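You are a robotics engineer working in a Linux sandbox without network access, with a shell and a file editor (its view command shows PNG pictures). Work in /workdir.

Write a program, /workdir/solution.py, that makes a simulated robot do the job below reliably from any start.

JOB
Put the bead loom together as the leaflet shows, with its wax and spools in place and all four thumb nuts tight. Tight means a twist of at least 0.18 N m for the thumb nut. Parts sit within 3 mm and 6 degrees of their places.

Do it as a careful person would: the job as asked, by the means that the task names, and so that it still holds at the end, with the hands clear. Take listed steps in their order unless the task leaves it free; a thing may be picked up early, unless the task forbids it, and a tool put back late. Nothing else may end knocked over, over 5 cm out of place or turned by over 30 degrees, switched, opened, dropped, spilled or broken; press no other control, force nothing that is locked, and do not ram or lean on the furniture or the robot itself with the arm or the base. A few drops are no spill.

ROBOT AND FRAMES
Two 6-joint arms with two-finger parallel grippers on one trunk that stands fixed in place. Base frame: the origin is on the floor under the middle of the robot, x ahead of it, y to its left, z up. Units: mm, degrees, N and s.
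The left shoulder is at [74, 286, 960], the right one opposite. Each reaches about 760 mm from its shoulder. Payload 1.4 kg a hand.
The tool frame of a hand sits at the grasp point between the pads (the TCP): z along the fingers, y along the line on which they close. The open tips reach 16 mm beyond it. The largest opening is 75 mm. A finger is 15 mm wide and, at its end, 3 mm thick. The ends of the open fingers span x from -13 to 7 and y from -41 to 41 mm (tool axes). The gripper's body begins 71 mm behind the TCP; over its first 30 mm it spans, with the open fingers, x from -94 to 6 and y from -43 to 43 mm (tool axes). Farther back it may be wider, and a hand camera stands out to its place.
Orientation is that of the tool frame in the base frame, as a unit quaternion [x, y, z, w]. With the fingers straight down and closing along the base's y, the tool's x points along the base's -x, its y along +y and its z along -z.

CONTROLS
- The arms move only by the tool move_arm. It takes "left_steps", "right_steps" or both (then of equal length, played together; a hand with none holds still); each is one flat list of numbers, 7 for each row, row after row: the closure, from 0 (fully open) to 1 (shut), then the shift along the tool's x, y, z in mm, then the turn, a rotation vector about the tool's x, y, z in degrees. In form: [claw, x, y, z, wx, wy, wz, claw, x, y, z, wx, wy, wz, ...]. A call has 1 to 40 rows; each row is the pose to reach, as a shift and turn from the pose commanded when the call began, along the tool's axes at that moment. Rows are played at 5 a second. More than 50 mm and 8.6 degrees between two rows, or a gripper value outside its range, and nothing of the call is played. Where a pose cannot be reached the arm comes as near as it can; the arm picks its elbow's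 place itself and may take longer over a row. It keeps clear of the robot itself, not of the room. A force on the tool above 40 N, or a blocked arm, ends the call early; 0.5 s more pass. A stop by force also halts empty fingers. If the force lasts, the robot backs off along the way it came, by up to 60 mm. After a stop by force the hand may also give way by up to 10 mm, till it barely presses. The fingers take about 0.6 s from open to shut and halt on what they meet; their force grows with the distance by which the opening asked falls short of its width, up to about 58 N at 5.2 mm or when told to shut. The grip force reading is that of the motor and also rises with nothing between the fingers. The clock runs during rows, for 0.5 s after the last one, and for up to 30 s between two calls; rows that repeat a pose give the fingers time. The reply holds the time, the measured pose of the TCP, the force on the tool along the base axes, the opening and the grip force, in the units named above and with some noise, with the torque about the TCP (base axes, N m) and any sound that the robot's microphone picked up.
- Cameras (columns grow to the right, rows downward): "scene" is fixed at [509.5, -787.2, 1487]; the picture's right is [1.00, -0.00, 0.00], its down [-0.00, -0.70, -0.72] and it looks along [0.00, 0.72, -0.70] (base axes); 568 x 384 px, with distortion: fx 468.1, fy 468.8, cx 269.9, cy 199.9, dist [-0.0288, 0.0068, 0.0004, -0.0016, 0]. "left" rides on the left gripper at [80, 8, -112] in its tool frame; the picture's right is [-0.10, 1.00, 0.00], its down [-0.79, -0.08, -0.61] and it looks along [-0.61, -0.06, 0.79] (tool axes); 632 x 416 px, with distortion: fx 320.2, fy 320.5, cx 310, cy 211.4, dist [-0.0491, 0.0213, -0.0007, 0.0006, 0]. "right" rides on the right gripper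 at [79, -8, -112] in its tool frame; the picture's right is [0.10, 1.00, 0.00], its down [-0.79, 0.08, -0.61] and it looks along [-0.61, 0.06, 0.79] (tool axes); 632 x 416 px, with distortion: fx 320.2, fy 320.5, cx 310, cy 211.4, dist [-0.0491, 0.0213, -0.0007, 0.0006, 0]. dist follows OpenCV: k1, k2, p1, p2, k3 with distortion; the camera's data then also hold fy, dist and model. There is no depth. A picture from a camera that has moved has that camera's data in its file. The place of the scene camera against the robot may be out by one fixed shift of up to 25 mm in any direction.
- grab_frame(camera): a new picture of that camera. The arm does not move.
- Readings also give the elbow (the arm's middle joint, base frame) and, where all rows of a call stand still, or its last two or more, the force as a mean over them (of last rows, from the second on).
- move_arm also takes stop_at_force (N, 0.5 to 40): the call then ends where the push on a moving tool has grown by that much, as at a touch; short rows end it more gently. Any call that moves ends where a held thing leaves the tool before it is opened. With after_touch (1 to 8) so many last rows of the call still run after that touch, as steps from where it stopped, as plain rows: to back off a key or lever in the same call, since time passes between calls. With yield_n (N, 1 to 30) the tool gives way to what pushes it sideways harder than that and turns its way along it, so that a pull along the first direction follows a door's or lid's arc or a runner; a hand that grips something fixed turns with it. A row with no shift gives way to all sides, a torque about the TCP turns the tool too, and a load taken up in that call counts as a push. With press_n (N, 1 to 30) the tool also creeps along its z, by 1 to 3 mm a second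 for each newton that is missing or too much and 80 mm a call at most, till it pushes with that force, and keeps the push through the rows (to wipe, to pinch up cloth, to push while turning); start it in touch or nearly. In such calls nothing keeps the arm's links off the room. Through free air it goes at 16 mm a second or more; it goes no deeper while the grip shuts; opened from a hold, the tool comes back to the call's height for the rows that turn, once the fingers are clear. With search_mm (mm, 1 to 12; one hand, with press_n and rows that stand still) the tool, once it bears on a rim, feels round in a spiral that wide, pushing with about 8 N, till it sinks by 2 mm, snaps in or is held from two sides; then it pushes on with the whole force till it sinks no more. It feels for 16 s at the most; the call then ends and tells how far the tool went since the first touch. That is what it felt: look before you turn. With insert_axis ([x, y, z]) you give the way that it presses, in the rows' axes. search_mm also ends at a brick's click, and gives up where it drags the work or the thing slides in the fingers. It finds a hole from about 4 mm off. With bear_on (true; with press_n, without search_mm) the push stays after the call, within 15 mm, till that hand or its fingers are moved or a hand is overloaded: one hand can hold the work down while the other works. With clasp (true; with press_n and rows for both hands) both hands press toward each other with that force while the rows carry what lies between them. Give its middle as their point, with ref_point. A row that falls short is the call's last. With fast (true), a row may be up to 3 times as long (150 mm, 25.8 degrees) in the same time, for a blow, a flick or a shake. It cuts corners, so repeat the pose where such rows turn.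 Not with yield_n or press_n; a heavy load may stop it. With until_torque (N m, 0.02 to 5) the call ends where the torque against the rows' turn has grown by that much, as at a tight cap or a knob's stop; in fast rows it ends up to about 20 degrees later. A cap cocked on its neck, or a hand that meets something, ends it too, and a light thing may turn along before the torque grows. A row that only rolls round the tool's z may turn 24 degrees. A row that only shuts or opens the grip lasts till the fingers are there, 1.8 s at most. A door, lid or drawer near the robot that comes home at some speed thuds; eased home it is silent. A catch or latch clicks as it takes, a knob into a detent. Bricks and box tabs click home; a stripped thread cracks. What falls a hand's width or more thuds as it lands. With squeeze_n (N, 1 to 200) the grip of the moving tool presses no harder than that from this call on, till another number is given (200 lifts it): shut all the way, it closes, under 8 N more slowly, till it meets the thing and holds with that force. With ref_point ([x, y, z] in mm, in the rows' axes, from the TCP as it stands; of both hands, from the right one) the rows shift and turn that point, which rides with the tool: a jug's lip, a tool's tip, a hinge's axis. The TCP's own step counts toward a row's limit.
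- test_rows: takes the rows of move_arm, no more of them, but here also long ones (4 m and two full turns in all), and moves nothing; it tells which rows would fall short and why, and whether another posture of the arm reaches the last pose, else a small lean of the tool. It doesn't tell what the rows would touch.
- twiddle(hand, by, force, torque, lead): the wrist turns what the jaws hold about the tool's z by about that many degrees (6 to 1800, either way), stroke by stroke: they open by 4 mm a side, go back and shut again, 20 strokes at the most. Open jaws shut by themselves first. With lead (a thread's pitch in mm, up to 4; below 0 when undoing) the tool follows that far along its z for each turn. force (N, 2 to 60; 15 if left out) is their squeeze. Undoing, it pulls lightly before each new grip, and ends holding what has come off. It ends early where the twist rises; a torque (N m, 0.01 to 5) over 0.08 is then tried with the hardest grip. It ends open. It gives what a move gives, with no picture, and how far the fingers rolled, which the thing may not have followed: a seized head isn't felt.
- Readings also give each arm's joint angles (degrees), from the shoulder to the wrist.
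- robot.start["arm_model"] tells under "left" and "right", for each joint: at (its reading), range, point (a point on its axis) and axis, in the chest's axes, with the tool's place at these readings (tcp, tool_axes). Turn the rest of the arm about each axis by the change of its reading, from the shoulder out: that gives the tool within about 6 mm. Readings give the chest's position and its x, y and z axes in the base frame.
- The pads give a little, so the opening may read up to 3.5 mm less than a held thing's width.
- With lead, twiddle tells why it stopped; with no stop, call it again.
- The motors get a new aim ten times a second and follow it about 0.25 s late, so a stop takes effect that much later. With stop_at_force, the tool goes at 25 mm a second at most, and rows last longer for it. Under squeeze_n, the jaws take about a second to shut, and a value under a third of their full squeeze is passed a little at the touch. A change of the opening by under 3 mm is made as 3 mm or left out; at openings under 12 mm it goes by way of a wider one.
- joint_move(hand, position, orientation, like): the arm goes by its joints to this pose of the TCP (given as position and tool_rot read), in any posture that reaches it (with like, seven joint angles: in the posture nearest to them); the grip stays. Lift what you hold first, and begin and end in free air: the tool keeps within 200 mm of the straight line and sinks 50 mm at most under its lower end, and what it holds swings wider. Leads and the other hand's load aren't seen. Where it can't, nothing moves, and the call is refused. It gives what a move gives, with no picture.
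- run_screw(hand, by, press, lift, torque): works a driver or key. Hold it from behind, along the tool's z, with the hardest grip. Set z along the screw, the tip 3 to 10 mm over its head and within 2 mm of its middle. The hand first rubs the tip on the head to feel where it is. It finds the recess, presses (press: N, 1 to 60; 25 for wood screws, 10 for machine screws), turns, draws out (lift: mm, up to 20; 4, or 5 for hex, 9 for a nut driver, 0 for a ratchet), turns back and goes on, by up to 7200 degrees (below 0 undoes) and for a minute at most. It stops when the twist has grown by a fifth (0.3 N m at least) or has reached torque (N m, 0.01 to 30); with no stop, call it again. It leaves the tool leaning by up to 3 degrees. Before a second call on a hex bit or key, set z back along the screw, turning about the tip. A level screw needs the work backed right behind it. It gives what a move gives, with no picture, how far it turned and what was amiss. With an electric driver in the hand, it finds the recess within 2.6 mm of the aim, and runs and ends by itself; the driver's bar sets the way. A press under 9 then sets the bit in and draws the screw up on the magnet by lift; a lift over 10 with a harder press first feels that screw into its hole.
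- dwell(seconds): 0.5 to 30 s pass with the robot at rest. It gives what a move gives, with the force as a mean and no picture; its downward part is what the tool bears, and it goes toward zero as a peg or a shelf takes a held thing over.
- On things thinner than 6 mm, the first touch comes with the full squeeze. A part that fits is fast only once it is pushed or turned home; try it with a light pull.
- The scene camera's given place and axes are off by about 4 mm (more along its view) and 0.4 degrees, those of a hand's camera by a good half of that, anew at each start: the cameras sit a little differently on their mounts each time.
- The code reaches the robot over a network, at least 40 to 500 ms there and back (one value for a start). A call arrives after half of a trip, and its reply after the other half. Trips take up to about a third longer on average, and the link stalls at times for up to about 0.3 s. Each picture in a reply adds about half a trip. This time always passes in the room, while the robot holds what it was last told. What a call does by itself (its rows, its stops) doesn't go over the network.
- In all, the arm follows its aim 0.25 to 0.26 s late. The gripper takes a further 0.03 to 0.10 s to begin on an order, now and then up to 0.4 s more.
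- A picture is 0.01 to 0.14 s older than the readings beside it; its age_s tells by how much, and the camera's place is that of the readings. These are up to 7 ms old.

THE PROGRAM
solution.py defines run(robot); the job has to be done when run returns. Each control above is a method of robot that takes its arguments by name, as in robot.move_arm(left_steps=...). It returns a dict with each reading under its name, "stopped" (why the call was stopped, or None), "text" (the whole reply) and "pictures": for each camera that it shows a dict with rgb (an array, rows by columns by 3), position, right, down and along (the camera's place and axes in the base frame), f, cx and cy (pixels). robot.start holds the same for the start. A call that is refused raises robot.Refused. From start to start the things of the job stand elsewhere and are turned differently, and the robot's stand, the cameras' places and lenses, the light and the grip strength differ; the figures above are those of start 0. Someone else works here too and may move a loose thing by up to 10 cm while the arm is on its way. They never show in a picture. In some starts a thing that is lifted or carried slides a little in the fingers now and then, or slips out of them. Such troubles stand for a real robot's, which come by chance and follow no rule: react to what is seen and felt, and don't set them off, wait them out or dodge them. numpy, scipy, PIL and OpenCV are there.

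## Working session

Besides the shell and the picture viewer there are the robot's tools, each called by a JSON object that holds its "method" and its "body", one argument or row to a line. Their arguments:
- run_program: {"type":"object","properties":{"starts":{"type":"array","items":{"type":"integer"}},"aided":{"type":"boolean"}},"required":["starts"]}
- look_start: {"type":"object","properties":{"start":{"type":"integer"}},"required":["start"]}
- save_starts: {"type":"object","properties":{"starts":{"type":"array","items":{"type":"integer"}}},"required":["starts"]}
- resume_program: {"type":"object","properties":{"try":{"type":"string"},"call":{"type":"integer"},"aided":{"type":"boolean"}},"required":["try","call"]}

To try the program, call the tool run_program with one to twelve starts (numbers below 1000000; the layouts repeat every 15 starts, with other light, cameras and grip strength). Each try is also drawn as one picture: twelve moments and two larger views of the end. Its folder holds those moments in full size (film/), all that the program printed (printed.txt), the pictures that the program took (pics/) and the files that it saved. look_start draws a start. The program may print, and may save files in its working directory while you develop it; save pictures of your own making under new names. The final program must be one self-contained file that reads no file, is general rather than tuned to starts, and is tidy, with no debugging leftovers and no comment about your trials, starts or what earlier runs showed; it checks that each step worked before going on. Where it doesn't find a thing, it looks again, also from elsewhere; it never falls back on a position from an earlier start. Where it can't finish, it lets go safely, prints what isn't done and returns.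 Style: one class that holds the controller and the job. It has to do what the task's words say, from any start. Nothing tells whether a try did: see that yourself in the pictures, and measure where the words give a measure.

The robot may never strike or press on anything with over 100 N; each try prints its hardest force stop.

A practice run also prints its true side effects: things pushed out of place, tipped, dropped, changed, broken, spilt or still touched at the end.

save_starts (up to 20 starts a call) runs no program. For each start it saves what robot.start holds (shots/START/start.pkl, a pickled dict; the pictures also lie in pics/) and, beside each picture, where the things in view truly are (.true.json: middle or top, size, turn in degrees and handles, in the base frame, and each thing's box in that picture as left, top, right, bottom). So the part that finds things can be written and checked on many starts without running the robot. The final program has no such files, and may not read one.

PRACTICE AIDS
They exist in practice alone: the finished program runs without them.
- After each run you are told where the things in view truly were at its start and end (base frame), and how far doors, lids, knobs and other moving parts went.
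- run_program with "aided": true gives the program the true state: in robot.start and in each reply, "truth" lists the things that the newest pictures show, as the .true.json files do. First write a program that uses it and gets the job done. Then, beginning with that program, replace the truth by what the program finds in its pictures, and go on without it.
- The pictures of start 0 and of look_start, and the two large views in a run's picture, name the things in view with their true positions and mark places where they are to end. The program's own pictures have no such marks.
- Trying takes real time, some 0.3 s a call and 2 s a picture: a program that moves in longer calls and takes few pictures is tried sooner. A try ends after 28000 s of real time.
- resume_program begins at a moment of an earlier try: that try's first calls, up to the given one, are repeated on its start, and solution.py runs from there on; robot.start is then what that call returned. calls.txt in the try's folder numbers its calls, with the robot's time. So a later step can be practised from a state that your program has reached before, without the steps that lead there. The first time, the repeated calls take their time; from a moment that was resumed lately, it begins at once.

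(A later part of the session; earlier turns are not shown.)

View /workdir/v/a.png

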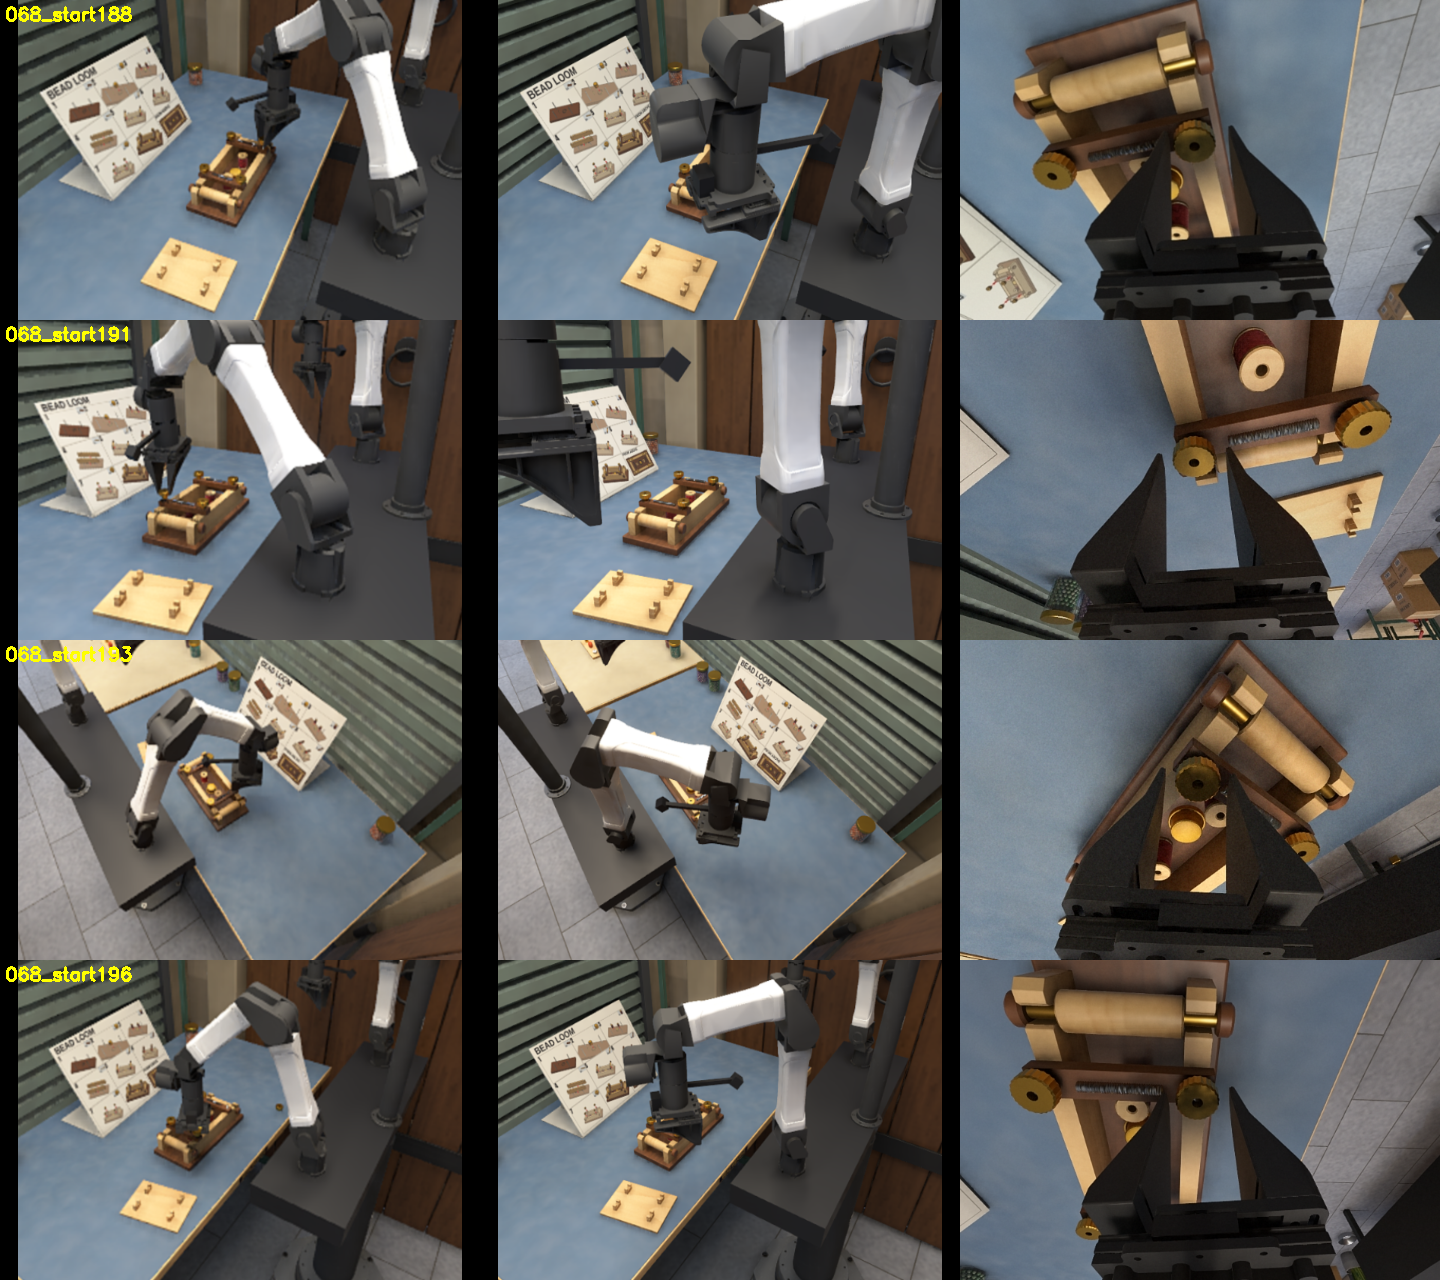

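{"method": "run_program", "body": {
  "starts": [190,200,201,202,203,204,205,206,207,208,209,210]
}}

```text
start 190: the program ran to its end; ended at 1381 s after 783 calls; force stops 0; side effects: none; picture: runs/070_start190/film.png
truly, at the start (base frame, mm): loom bed middle [423.0, 48.0, 784.0], turned -46.0 degrees; thread wax middle [468.0, -243.0, 750.0], turned 130.0 degrees; warp spool middle [483.0, -170.0, 760.0], turned 139.0 degrees; loom side middle [373.0, 300.0, 763.0], turned -60.0 degrees; warp roller middle [206.0, 214.0, 763.0], turned -52.0 degrees; comb bar middle [638.0, -69.0, 749.0], turned 27.0 degrees; warp spool middle [530.0, -261.0, 760.0], turned -78.0 degrees; loom side middle [620.0, 71.0, 763.0], turned 139.0 degrees; warp roller middle [243.0, 167.0, 763.0], turned -52.0 degrees; comb bar middle [599.0, -356.0, 749.0], turned -77.0 degrees; thumb nut middle [388.0, -68.0, 748.0], turned 41.0 degrees; thumb nut middle [264.0, -7.0, 748.0], turned 65.0 degrees; thumb nut middle [316.0, -100.0, 748.0], turned 18.0 degrees; thumb nut middle [582.0, -155.0, 748.0], turned 14.0 degrees; roller rest middle [224.0, 191.0, 753.0], turned -52.0 degrees
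truly, at the end (base frame, mm): loom bed middle [423.0, 48.0, 784.0], turned -47.0 degrees; thread wax middle [422.0, 48.0, 768.0], turned 167.0 degrees; warp spool middle [456.0, 12.0, 778.0], turned 178.0 degrees; loom side middle [459.0, 82.0, 781.0], turned -47.0 degrees; warp roller middle [342.0, 133.0, 789.0], turned 134.0 degrees; comb bar middle [368.0, 105.0, 813.0], turned 133.0 degrees; warp spool middle [389.0, 83.0, 778.0], turned -42.0 degrees; loom side middle [387.0, 13.0, 781.0], turned 133.0 degrees; warp roller middle [504.0, -38.0, 789.0], turned -46.0 degrees; comb bar middle [478.0, -11.0, 813.0], turned -46.0 degrees; thumb nut middle [331.0, 72.0, 824.0], turned 39.0 degrees; thumb nut middle [404.0, 140.0, 824.0], turned -8.0 degrees; thumb nut middle [441.0, -45.0, 824.0], turned 15.0 degrees; thumb nut middle [514.0, 24.0, 824.0], turned 11.0 degrees; sealed bead pot middle [389.0, 629.0, 779.0], turned -45.0 degrees; roller rest middle [224.0, 191.0, 753.0], turned -53.0 degrees
Thumb nut tight: 6.7 turns, 0.22 N m at the wrist.
Thumb nut tight: 6.3 turns, 0.27 N m at the wrist.
Thumb nut tight: 6.2 turns, 0.32 N m at the wrist.
Thumb nut tight: 6.3 turns, 0.31 N m at the wrist.
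The loom is assembled.

start 200: the program ran to its end; ended at 1154 s after 729 calls; force stops 0; side effects: none; picture: runs/070_start200/film.png
truly, at the start (base frame, mm): loom bed middle [470.0, -133.0, 784.0], turned -102.0 degrees; thread wax middle [609.0, -461.0, 750.0], turned -80.0 degrees; warp spool middle [348.0, -485.0, 760.0], turned 162.0 degrees; loom side middle [617.0, -28.0, 763.0], turned -87.0 degrees; warp roller middle [469.0, 175.0, 763.0], turned -87.0 degrees; comb bar middle [401.0, -360.0, 749.0], turned 109.0 degrees; warp spool middle [534.0, -549.0, 760.0], turned 95.0 degrees; loom side middle [655.0, -377.0, 763.0], turned 16.0 degrees; warp roller middle [472.0, 115.0, 763.0], turned -87.0 degrees; comb bar middle [425.0, -574.0, 749.0], turned -85.0 degrees; thumb nut middle [299.0, -40.0, 748.0], turned 18.0 degrees; thumb nut middle [308.0, -311.0, 748.0], turned -92.0 degrees; thumb nut middle [328.0, -423.0, 748.0], turned 82.0 degrees; thumb nut middle [316.0, -134.0, 748.0], turned 73.0 degrees; roller rest middle [470.0, 146.0, 753.0], turned -87.0 degrees
truly, at the end (base frame, mm): loom bed middle [470.0, -133.0, 784.0], turned -102.0 degrees; thread wax middle [470.0, -133.0, 768.0], turned -35.0 degrees; warp spool middle [460.0, -182.0, 778.0], turned -145.0 degrees; loom side middle [519.0, -144.0, 781.0], turned -102.0 degrees; warp roller middle [495.0, -18.0, 789.0], turned -102.0 degrees; comb bar middle [453.0, -211.0, 813.0], turned 78.0 degrees; warp spool middle [480.0, -86.0, 778.0], turned 150.0 degrees; loom side middle [421.0, -123.0, 781.0], turned 78.0 degrees; warp roller middle [445.0, -248.0, 789.0], turned 78.0 degrees; comb bar middle [486.0, -54.0, 813.0], turned -102.0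 degrees; thumb nut middle [535.0, -65.0, 824.0], turned -65.0 degrees; thumb nut middle [438.0, -45.0, 824.0], turned 57.0 degrees; thumb nut middle [404.0, -201.0, 824.0], turned -110.0 degrees; thumb nut middle [502.0, -222.0, 824.0], turned 36.0 degrees; roller rest middle [464.0, 141.0, 753.0], turned -86.0 degrees
Setback: stopped in row 5 (right hand): the held thing left the tool.
Thumb nut tight: 6.2 turns, 0.47 N m at the wrist.
Thumb nut tight: 6.2 turns, 0.37 N m at the wrist.
Thumb nut tight: 6.2 turns, 0.42 N m at the wrist.
Thumb nut tight: 6.2 turns, 0.39 N m at the wrist.
The loom is assembled.

start 201: the program ran to its end; ended at 1284 s after 686 calls; force stops 0; side effects: none; picture: runs/070_start201/film.png
truly, at the start (base frame, mm): loom bed middle [465.0, 147.0, 784.0], turned 90.0 degrees; thread wax middle [299.0, 181.0, 750.0], turned -136.0 degrees; warp spool middle [443.0, -202.0, 760.0], turned -39.0 degrees; loom side middle [633.0, 282.0, 763.0], turned -104.0 degrees; warp roller middle [477.0, 470.0, 763.0], turned -89.0 degrees; comb bar middle [450.0, -86.0, 749.0], turned -47.0 degrees; warp spool middle [336.0, -8.0, 760.0], turned -2.0 degrees; loom side middle [631.0, -14.0, 763.0], turned -94.0 degrees; warp roller middle [478.0, 410.0, 763.0], turned -89.0 degrees; comb bar middle [545.0, -173.0, 749.0], turned -16.0 degrees; thumb nut middle [264.0, -12.0, 748.0], turned 54.0 degrees; thumb nut middle [305.0, -77.0, 748.0], turned 151.0 degrees; thumb nut middle [299.0, 275.0, 748.0], turned 69.0 degrees; thumb nut middle [412.0, -276.0, 748.0], turned -105.0 degrees; roller rest middle [478.0, 441.0, 753.0], turned -89.0 degrees
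truly, at the end (base frame, mm): loom bed middle [464.0, 148.0, 784.0], turned 90.0 degrees; thread wax middle [464.0, 148.0, 768.0], turned -10.0 degrees; warp spool middle [464.0, 98.0, 778.0], turned 2.0 degrees; loom side middle [514.0, 148.0, 781.0], turned 90.0 degrees; warp roller middle [463.0, 30.0, 789.0], turned -90.0 degrees; comb bar middle [464.0, 228.0, 813.0], turned -91.0 degrees; warp spool middle [464.0, 196.0, 778.0], turned -141.0 degrees; loom side middle [414.0, 148.0, 781.0], turned -90.0 degrees; warp roller middle [464.0, 266.0, 789.0], turned -90.0 degrees; comb bar middle [463.0, 68.0, 813.0], turned -90.0 degrees; thumb nut middle [414.0, 228.0, 824.0], turned 0.0 degrees; thumb nut middle [514.0, 228.0, 824.0], turned -22.0 degrees; thumb nut middle [514.0, 68.0, 824.0], turned -161.0 degrees; thumb nut middle [414.0, 68.0, 824.0], turned -97.0 degrees; roller rest middle [477.0, 439.0, 753.0], turned -89.0 degrees
Thumb nut tight: 6.2 turns, 0.51 N m at the wrist.
Thumb nut tight: 6.3 turns, 0.43 N m at the wrist.
Thumb nut tight: 6.2 turns, 0.56 N m at the wrist.
Thumb nut tight: 6.2 turns, 0.34 N m at the wrist.
The loom is assembled.

start 202: the program ran to its end; ended at 1280 s after 730 calls; force stops 0; side effects: none; picture: runs/070_start202/film.png
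truly, at the start (base frame, mm): loom bed middle [454.0, 33.0, 784.0], turned 100.0 degrees; thread wax middle [411.0, -185.0, 750.0], turned 174.0 degrees; warp spool middle [314.0, -256.0, 760.0], turned -179.0 degrees; loom side middle [642.0, 334.0, 763.0], turned -90.0 degrees; warp roller middle [387.0, 318.0, 763.0], turned -95.0 degrees; comb bar middle [564.0, -342.0, 749.0], turned -87.0 degrees; warp spool middle [317.0, -130.0, 760.0], turned 138.0 degrees; loom side middle [598.0, -15.0, 763.0], turned 84.0 degrees; warp roller middle [382.0, 258.0, 763.0], turned -95.0 degrees; comb bar middle [612.0, -242.0, 749.0], turned 50.0 degrees; thumb nut middle [320.0, 88.0, 748.0], turned 180.0 degrees; thumb nut middle [540.0, 326.0, 748.0], turned -146.0 degrees; thumb nut middle [390.0, -248.0, 748.0], turned -107.0 degrees; thumb nut middle [661.0, -105.0, 748.0], turned 55.0 degrees; roller rest middle [385.0, 288.0, 753.0], turned -95.0 degrees
truly, at the end (base frame, mm): loom bed middle [454.0, 33.0, 784.0], turned 100.0 degrees; loom side middle [504.0, 41.0, 781.0], turned 100.0 degrees; warp spool middle [446.0, 81.0, 778.0], turned -27.0 degrees; loom side middle [405.0, 24.0, 781.0], turned 100.0 degrees; warp roller middle [434.0, 148.0, 789.0], turned -80.0 degrees; comb bar middle [440.0, 112.0, 813.0], turned 100.0 degrees; thumb nut middle [391.0, 103.0, 824.0], turned 145.0 degrees; thumb nut middle [489.0, 120.0, 824.0], turned 164.0 degrees; roller rest middle [385.0, 288.0, 753.0], turned -95.0 degrees
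Thumb nut tight: 6.2 turns, 0.31 N m at the wrist.
Thumb nut tight: 6.2 turns, 0.42 N m at the wrist.
Thumb nut tight: 6.4 turns, 0.33 N m at the wrist.
Thumb nut tight: 6.3 turns, 0.30 N m at the wrist.
The loom is assembled.

start 203: the program ran to its end; ended at 1450 s after 727 calls; force stops 0; side effects: none; picture: runs/070_start203/film.png
truly, at the start (base frame, mm): loom bed middle [460.0, 140.0, 784.0], turned -90.0 degrees; thread wax middle [377.0, -82.0, 750.0], turned -137.0 degrees; warp spool middle [301.0, -131.0, 760.0], turned 90.0 degrees; loom side middle [653.0, 301.0, 763.0], turned -98.0 degrees; warp roller middle [424.0, 475.0, 763.0], turned -87.0 degrees; comb bar middle [501.0, -78.0, 749.0], turned 90.0 degrees; warp spool middle [403.0, -272.0, 760.0], turned -92.0 degrees; loom side middle [648.0, -28.0, 763.0], turned -77.0 degrees; warp roller middle [428.0, 415.0, 763.0], turned -87.0 degrees; comb bar middle [500.0, -163.0, 749.0], turned -109.0 degrees; thumb nut middle [537.0, 344.0, 748.0], turned 90.0 degrees; thumb nut middle [353.0, 169.0, 748.0], turned -51.0 degrees; thumb nut middle [313.0, -2.0, 748.0], turned -114.0 degrees; thumb nut middle [350.0, 53.0, 748.0], turned -33.0 degrees; roller rest middle [426.0, 445.0, 753.0], turned -87.0 degrees
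truly, at the end (base frame, mm): loom bed middle [461.0, 140.0, 784.0], turned -90.0 degrees; warp spool middle [461.0, 190.0, 778.0], turned -51.0 degrees; loom side middle [411.0, 141.0, 781.0], turned 90.0 degrees; warp roller middle [461.0, 22.0, 789.0], turned -90.0 degrees; warp spool middle [460.0, 92.0, 778.0], turned -110.0 degrees; loom side middle [511.0, 140.0, 781.0], turned -90.0 degrees; warp roller middle [462.0, 258.0, 789.0], turned -90.0 degrees; comb bar middle [461.0, 221.0, 813.0], turned -90.0 degrees; thumb nut middle [411.0, 220.0, 824.0], turned 57.0 degrees; thumb nut middle [511.0, 220.0, 824.0], turned 175.0 degrees; roller rest middle [426.0, 441.0, 753.0], turned -87.0 degrees
Setback: stopped in row 8 (left hand): the held thing left the tool.
Setback: the comb isn't where it was.
Thumb nut tight: 6.2 turns, 0.36 N m at the wrist.
Thumb nut tight: 6.4 turns, 0.31 N m at the wrist.
Thumb nut tight: 6.2 turns, 0.29 N m at the wrist.
Thumb nut tight: 6.2 turns, 0.30 N m at the wrist.
The loom is assembled.

start 204: the program ran to its end; ended at 1184 s after 664 calls; force stops 0; side effects: none; picture: runs/070_start204/film.png
truly, at the start (base frame, mm): loom bed middle [397.0, 186.0, 784.0], turned -93.0 degrees; thread wax middle [264.0, -126.0, 750.0], turned 19.0 degrees; warp spool middle [283.0, 192.0, 760.0], turned -179.0 degrees; loom side middle [576.0, 355.0, 763.0], turned -79.0 degrees; warp roller middle [341.0, 501.0, 763.0], turned -72.0 degrees; comb bar middle [514.0, -153.0, 749.0], turned -12.0 degrees; warp spool middle [439.0, -8.0, 760.0], turned 177.0 degrees; loom side middle [589.0, -3.0, 763.0], turned -79.0 degrees; warp roller middle [360.0, 444.0, 763.0], turned -72.0 degrees; comb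 bar middle [444.0, -254.0, 749.0], turned -92.0 degrees; thumb nut middle [575.0, 173.0, 748.0], turned -129.0 degrees; thumb nut middle [275.0, 124.0, 748.0], turned -49.0 degrees; thumb nut middle [330.0, -91.0, 748.0], turned -174.0 degrees; thumb nut middle [316.0, -25.0, 748.0], turned -126.0 degrees; roller rest middle [350.0, 473.0, 753.0], turned -72.0 degrees; leaflet middle [759.0, 278.0, 873.0], turned -87.0 degrees
truly, at the end (base frame, mm): loom bed middle [399.0, 186.0, 784.0], turned -93.0 degrees; warp spool middle [396.0, 137.0, 778.0], turned -55.0 degrees; loom side middle [349.0, 188.0, 781.0], turned 87.0 degrees; warp roller middle [393.0, 68.0, 789.0], turned -92.0 degrees; comb bar middle [404.0, 266.0, 813.0], turned 87.0 degrees; warp spool middle [401.0, 235.0, 778.0], turned 24.0 degrees; loom side middle [449.0, 183.0, 781.0], turned -92.0 degrees; warp roller middle [404.0, 303.0, 789.0], turned -93.0 degrees; comb bar middle [395.0, 107.0, 813.0], turned -92.0 degrees; thumb nut middle [445.0, 104.0, 824.0], turned 169.0 degrees; thumb nut middle [453.0, 263.0, 824.0], turned 114.0 degrees; thumb nut middle [345.0, 108.0, 824.0], turned 25.0 degrees; roller rest middle [350.0, 471.0, 753.0], turned -72.0 degrees
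Setback: the wax stands elsewhere.
Thumb nut tight: 6.2 turns, 0.38 N m at the wrist.
Thumb nut tight: 6.2 turns, 0.60 N m at the wrist.
Thumb nut tight: 6.2 turns, 0.48 N m at the wrist.
Thumb nut tight: 6.5 turns, 0.27 N m at the wrist.
The loom is assembled.

start 205: the program ran to its end; ended at 1509 s after 876 calls; force stops 0; side effects: none; picture: runs/070_start205/film.png
truly, at the start (base frame, mm): loom bed middle [423.0, 48.0, 784.0], turned -46.0 degrees; thread wax middle [468.0, -243.0, 750.0], turned 130.0 degrees; warp spool middle [482.0, -170.0, 760.0], turned 139.0 degrees; loom side middle [373.0, 300.0, 763.0], turned -60.0 degrees; warp roller middle [206.0, 214.0, 763.0], turned -53.0 degrees; comb bar middle [638.0, -69.0, 749.0], turned 27.0 degrees; warp spool middle [530.0, -261.0, 760.0], turned -78.0 degrees; loom side middle [620.0, 71.0, 763.0], turned 139.0 degrees; warp roller middle [243.0, 167.0, 763.0], turned -53.0 degrees; comb bar middle [599.0, -357.0, 749.0], turned -77.0 degrees; thumb nut middle [388.0, -68.0, 748.0], turned 41.0 degrees; thumb nut middle [264.0, -7.0, 748.0], turned 65.0 degrees; thumb nut middle [316.0, -100.0, 748.0], turned 18.0 degrees; thumb nut middle [582.0, -155.0, 748.0], turned 14.0 degrees; roller rest middle [224.0, 191.0, 753.0], turned -53.0 degrees
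truly, at the end (base frame, mm): loom bed middle [422.0, 47.0, 784.0], turned -48.0 degrees; thread wax middle [422.0, 47.0, 768.0], turned -169.0 degrees; warp spool middle [454.0, 11.0, 778.0], turned 177.0 degrees; loom side middle [385.0, 13.0, 781.0], turned -49.0 degrees; warp roller middle [343.0, 135.0, 789.0], turned -48.0 degrees; loom side middle [458.0, 81.0, 781.0], turned 132.0 degrees; warp roller middle [499.0, -42.0, 789.0], turned -47.0 degrees; comb bar middle [475.0, -12.0, 813.0], turned -47.0 degrees; thumb nut middle [438.0, -46.0, 824.0], turned 21.0 degrees; thumb nut middle [512.0, 21.0, 824.0], turned -5.0 degrees; roller rest middle [225.0, 190.0, 753.0], turned -53.0 degrees
Setback: stopped in row 5 (right hand): the held thing left the tool.
Setback: stopped in row 7 (left hand): the held thing left the tool.
Setback: stopped in row 7 (left hand): the held thing left the tool.
Thumb nut tight: 6.2 turns, 0.40 N m at the wrist.
Thumb nut tight: 6.7 turns, 0.22 N m at the wrist.
Thumb nut tight: 6.5 turns, 0.28 N m at the wrist.
Setback: stopped in row 6 (right hand): the held thing left the tool.
Thumb nut tight: 6.2 turns, 0.50 N m at the wrist.
The loom is assembled.

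start 206: the program ran to its end; ended at 1430 s after 726 calls; force stops 0; side effects: none; picture: runs/070_start206/film.png
truly, at the start (base frame, mm): loom bed middle [410.0, -10.0, 784.0], turned -90.0 degrees; thread wax middle [255.0, -15.0, 750.0], turned -139.0 degrees; warp spool middle [359.0, -344.0, 760.0], turned 79.0 degrees; loom side middle [579.0, 248.0, 763.0], turned 59.0 degrees; warp roller middle [330.0, 322.0, 763.0], turned -81.0 degrees; comb bar middle [357.0, -438.0, 749.0], turned -139.0 degrees; warp spool middle [246.0, -249.0, 760.0], turned 147.0 degrees; loom side middle [527.0, -259.0, 763.0], turned -97.0 degrees; warp roller middle [339.0, 263.0, 763.0], turned -81.0 degrees; comb bar middle [624.0, -253.0, 749.0], turned -164.0 degrees; thumb nut middle [267.0, -141.0, 748.0], turned -174.0 degrees; thumb nut middle [250.0, -194.0, 748.0], turned 87.0 degrees; thumb nut middle [429.0, -208.0, 748.0], turned 37.0 degrees; thumb nut middle [345.0, -235.0, 748.0], turned 144.0 degrees; roller rest middle [334.0, 293.0, 753.0], turned -81.0 degrees
truly, at the end (base frame, mm): loom bed middle [409.0, -11.0, 784.0], turned -90.0 degrees; thread wax middle [410.0, -11.0, 768.0], turned -1.0 degrees; warp spool middle [410.0, -60.0, 778.0], turned 145.0 degrees; loom side middle [360.0, -11.0, 781.0], turned -90.0 degrees; warp roller middle [411.0, 107.0, 789.0], turned -90.0 degrees; comb bar middle [409.0, -90.0, 813.0], turned -90.0 degrees; warp spool middle [410.0, 38.0, 778.0], turned -15.0 degrees; loom side middle [460.0, -11.0, 781.0], turned -90.0 degrees; warp roller middle [409.0, -128.0, 789.0], turned -90.0 degrees; comb bar middle [409.0, 70.0, 813.0], turned -90.0 degrees; thumb nut middle [459.0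, 69.0, 824.0], turned -150.0 degrees; thumb nut middle [359.0, 69.0, 824.0], turned -92.0 degrees; thumb nut middle [459.0, -91.0, 824.0], turned -82.0 degrees; roller rest middle [334.0, 294.0, 753.0], turned -82.0 degrees
Thumb nut tight: 6.5 turns, 0.32 N m at the wrist.
Thumb nut tight: 6.2 turns, 0.40 N m at the wrist.
Thumb nut tight: 6.3 turns, 0.39 N m at the wrist.
Thumb nut tight: 6.3 turns, 0.47 N m at the wrist.
The loom is assembled.

start 207: the program ran to its end; ended at 1451 s after 779 calls; force stops 0; side effects: none; picture: runs/070_start207/film.png
truly, at the start (base frame, mm): loom bed middle [452.0, 73.0, 784.0], turned -91.0 degrees; thread wax middle [318.0, 72.0, 750.0], turned -132.0 degrees; warp spool middle [377.0, -181.0, 760.0], turned 79.0 degrees; loom side middle [632.0, 291.0, 763.0], turned 83.0 degrees; warp roller middle [479.0, 357.0, 763.0], turned -92.0 degrees; comb bar middle [409.0, -380.0, 749.0], turned 98.0 degrees; warp spool middle [308.0, -261.0, 760.0], turned -69.0 degrees; loom side middle [597.0, -27.0, 763.0], turned -101.0 degrees; warp roller middle [477.0, 297.0, 763.0], turned -92.0 degrees; comb bar middle [498.0, -235.0, 749.0], turned -128.0 degrees; thumb nut middle [295.0, -145.0, 748.0], turned 24.0 degrees; thumb nut middle [573.0, 161.0, 748.0], turned -103.0 degrees; thumb nut middle [335.0, 143.0, 748.0], turned -112.0 degrees; thumb nut middle [380.0, -267.0, 748.0], turned -118.0 degrees; roller rest middle [478.0, 328.0, 753.0], turned -92.0 degrees
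truly, at the end (base frame, mm): loom bed middle [454.0, 73.0, 784.0], turned -91.0 degrees; thread wax middle [454.0, 73.0, 768.0], turned -138.0 degrees; warp spool middle [454.0, 122.0, 778.0], turned 119.0 degrees; loom side middle [504.0, 73.0, 781.0], turned -91.0 degrees; warp roller middle [452.0, -44.0, 789.0], turned -91.0 degrees; comb bar middle [453.0, -7.0, 813.0], turned 90.0 degrees; warp spool middle [453.0, 24.0, 778.0], turned 129.0 degrees; loom side middle [404.0, 74.0, 781.0], turned -91.0 degrees; warp roller middle [455.0, 191.0, 789.0], turned -91.0 degrees; comb bar middle [455.0, 154.0, 813.0], turned -91.0 degrees; thumb nut middle [403.0, -6.0, 824.0], turned 63.0 degrees; thumb nut middle [504.0, 153.0, 824.0], turned -139.0 degrees; thumb nut middle [404.0, 154.0, 824.0], turned 31.0 degrees; roller rest middle [477.0, 327.0, 753.0], turned -92.0 degrees
Thumb nut tight: 6.2 turns, 0.35 N m at the wrist.
Setback: the nut stands elsewhere.
Thumb nut tight: 6.2 turns, 0.40 N m at the wrist.
Thumb nut tight: 6.2 turns, 0.42 N m at the wrist.
Thumb nut tight: 6.4 turns, 0.35 N m at the wrist.
The loom is assembled.

start 208: the program ran to its end; ended at 1635 s after 833 calls; force stops 0; side effects: none; picture: runs/070_start208/film.png
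truly, at the start (base frame, mm): loom bed middle [360.0, -210.0, 784.0], turned -90.0 degrees; thread wax middle [258.0, -476.0, 750.0], turned 11.0 degrees; warp spool middle [385.0, -558.0, 760.0], turned -30.0 degrees; loom side middle [537.0, -26.0, 763.0], turned 91.0 degrees; warp roller middle [298.0, 121.0, 763.0], turned -100.0 degrees; comb bar middle [397.0, -448.0, 749.0], turned 64.0 degrees; warp spool middle [255.0, -571.0, 760.0], turned 71.0 degrees; loom side middle [520.0, -321.0, 763.0], turned -94.0 degrees; warp roller middle [287.0, 62.0, 763.0], turned -100.0 degrees; comb bar middle [485.0, -563.0, 749.0], turned 177.0 degrees; thumb nut middle [241.0, -224.0, 748.0], turned -4.0 degrees; thumb nut middle [209.0, -410.0, 748.0], turned 148.0 degrees; thumb nut middle [217.0, -278.0, 748.0], turned 119.0 degrees; thumb nut middle [241.0, -148.0, 748.0], turned -104.0 degrees; roller rest middle [293.0, 92.0, 753.0], turned -100.0 degrees
truly, at the end (base frame, mm): loom bed middle [360.0, -210.0, 784.0], turned -90.0 degrees; thread wax middle [360.0, -210.0, 768.0], turned -67.0 degrees; warp spool middle [360.0, -160.0, 778.0], turned -131.0 degrees; loom side middle [410.0, -210.0, 781.0], turned 90.0 degrees; warp roller middle [361.0, -92.0, 789.0], turned -90.0 degrees; comb bar middle [361.0, -129.0, 813.0], turned 90.0 degrees; warp spool middle [361.0, -258.0, 778.0], turned -79.0 degrees; loom side middle [311.0, -210.0, 781.0], turned -90.0 degrees; warp roller middle [361.0, -328.0, 789.0], turned -90.0 degrees; comb bar middle [361.0, -290.0, 813.0], turned -90.0 degrees; thumb nut middle [411.0, -290.0, 824.0], turned -136.0 degrees; thumb nut middle [310.0, -130.0, 824.0], turned 77.0 degrees; thumb nut middle [311.0, -290.0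, 824.0], turned 100.0 degrees; thumb nut middle [410.0, -130.0, 824.0], turned 111.0 degrees; roller rest middle [292.0, 90.0, 753.0], turned -101.0 degrees
Setback: stopped in row 4 (right hand): the held thing left the tool.
Thumb nut tight: 6.2 turns, 0.38 N m at the wrist.
Thumb nut tight: 6.2 turns, 0.29 N m at the wrist.
Thumb nut tight: 6.4 turns, 0.38 N m at the wrist.
Setback: the nut doesn't go into its place.
Thumb nut tight: 6.2 turns, 0.49 N m at the wrist.
The loom is assembled.

start 209: the program ran to its end; ended at 1431 s after 745 calls; force stops 0; side effects: none; picture: runs/070_start209/film.png
truly, at the start (base frame, mm): loom bed middle [455.0, 70.0, 784.0], turned -81.0 degrees; thread wax middle [551.0, -235.0, 750.0], turned 178.0 degrees; warp spool middle [357.0, -370.0, 760.0], turned -14.0 degrees; loom side middle [667.0, 314.0, 763.0], turned -95.0 degrees; warp roller middle [465.0, 362.0, 763.0], turned -92.0 degrees; comb bar middle [485.0, -183.0, 749.0], turned -93.0 degrees; warp spool middle [359.0, -283.0, 760.0], turned 103.0 degrees; loom side middle [645.0, -144.0, 763.0], turned -99.0 degrees; warp roller middle [464.0, 302.0, 763.0], turned -92.0 degrees; comb bar middle [550.0, -355.0, 749.0], turned 88.0 degrees; thumb nut middle [649.0, 30.0, 748.0], turned 119.0 degrees; thumb nut middle [310.0, 95.0, 748.0], turned -70.0 degrees; thumb nut middle [321.0, -184.0, 748.0], turned -107.0 degrees; thumb nut middle [307.0, -75.0, 748.0], turned -114.0 degrees; roller rest middle [464.0, 333.0, 753.0], turned -92.0 degrees
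truly, at the end (base frame, mm): loom bed middle [453.0, 70.0, 784.0], turned -81.0 degrees; thread wax middle [454.0, 70.0, 768.0], turned -154.0 degrees; warp spool middle [462.0, 22.0, 778.0], turned -132.0 degrees; loom side middle [503.0, 79.0, 781.0], turned 100.0 degrees; warp roller middle [474.0, -46.0, 789.0], turned -80.0 degrees; comb bar middle [466.0, -9.0, 813.0], turned -80.0 degrees; warp spool middle [446.0, 119.0, 778.0], turned 82.0 degrees; loom side middle [405.0, 62.0, 781.0], turned -81.0 degrees; warp roller middle [435.0, 186.0, 789.0], turned -80.0 degrees; comb bar middle [441.0, 150.0, 813.0], turned 99.0 degrees; thumb nut middle [490.0, 157.0, 824.0], turned 69.0 degrees; thumb nut middle [391.0, 141.0, 824.0], turned 73.0 degrees; thumb nut middle [516.0, -1.0, 824.0], turned -130.0 degrees; thumb nut middle [417.0, -17.0, 824.0], turned -112.0 degrees; roller rest middle [464.0, 332.0, 753.0], turned -92.0 degrees
Setback: the nut isn't where it was.
Thumb nut tight: 6.2 turns, 0.40 N m at the wrist.
Thumb nut tight: 6.3 turns, 0.48 N m at the wrist.
Thumb nut tight: 6.2 turns, 0.44 N m at the wrist.
Thumb nut tight: 6.2 turns, 0.65 N m at the wrist.
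The loom is assembled.

start 210: the program ran to its end; ended at 1344 s after 805 calls; force stops 0; side effects: none; picture: runs/070_start210/film.png
truly, at the start (base frame, mm): loom bed middle [443.0, -31.0, 784.0], turned -47.0 degrees; thread wax middle [547.0, -338.0, 750.0], turned -149.0 degrees; warp spool middle [621.0, -196.0, 760.0], turned -11.0 degrees; loom side middle [507.0, 104.0, 763.0], turned 126.0 degrees; warp roller middle [222.0, 193.0, 763.0], turned -70.0 degrees; comb bar middle [729.0, -364.0, 749.0], turned -179.0 degrees; warp spool middle [603.0, -286.0, 760.0], turned -105.0 degrees; loom side middle [540.0, 189.0, 763.0], turned -46.0 degrees; warp roller middle [243.0, 136.0, 763.0], turned -70.0 degrees; comb bar middle [671.0, -89.0, 749.0], turned -132.0 degrees; thumb nut middle [299.0, -42.0, 748.0], turned -47.0 degrees; thumb nut middle [310.0, -118.0, 748.0], turned 111.0 degrees; thumb nut middle [448.0, -235.0, 748.0], turned 70.0 degrees; thumb nut middle [760.0, -183.0, 748.0], turned -40.0 degrees; roller rest middle [232.0, 165.0, 753.0], turned -70.0 degrees
truly, at the end (base frame, mm): loom bed middle [443.0, -32.0, 784.0], turned -47.0 degrees; thread wax middle [442.0, -32.0, 768.0], turned -113.0 degrees; warp spool middle [475.0, -68.0, 778.0], turned 15.0 degrees; loom side middle [406.0, -66.0, 781.0], turned 133.0 degrees; warp roller middle [363.0, 54.0, 789.0], turned -47.0 degrees; comb bar middle [497.0, -91.0, 813.0], turned -47.0 degrees; warp spool middle [410.0, 4.0, 778.0], turned -68.0 degrees; loom side middle [480.0, 2.0, 781.0], turned -47.0 degrees; warp roller middle [523.0, -118.0, 789.0], turned -48.0 degrees; comb bar middle [389.0, 27.0, 813.0], turned -47.0 degrees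; thumb nut middle [425.0, 61.0, 824.0], turned 107.0 degrees; thumb nut middle [352.0, -7.0, 824.0], turned -73.0 degrees; thumb nut middle [460.0, -125.0, 824.0], turned -127.0 degrees; thumb nut middle [533.0, -57.0, 824.0], turned -19.0 degrees; sealed bead pot middle [389.0, 615.0, 779.0], turned -45.0 degrees; sealed bead pot middle [459.0, 559.0, 779.0], turned -45.0 degrees
Thumb nut tight: 6.2 turns, 0.48 N m at the wrist.
Thumb nut tight: 6.2 turns, 0.56 N m at the wrist.
Thumb nut tight: 6.2 turns, 0.29 N m at the wrist.
Thumb nut tight: 6.3 turns, 0.35 N m at the wrist.
The loom is assembled.
```

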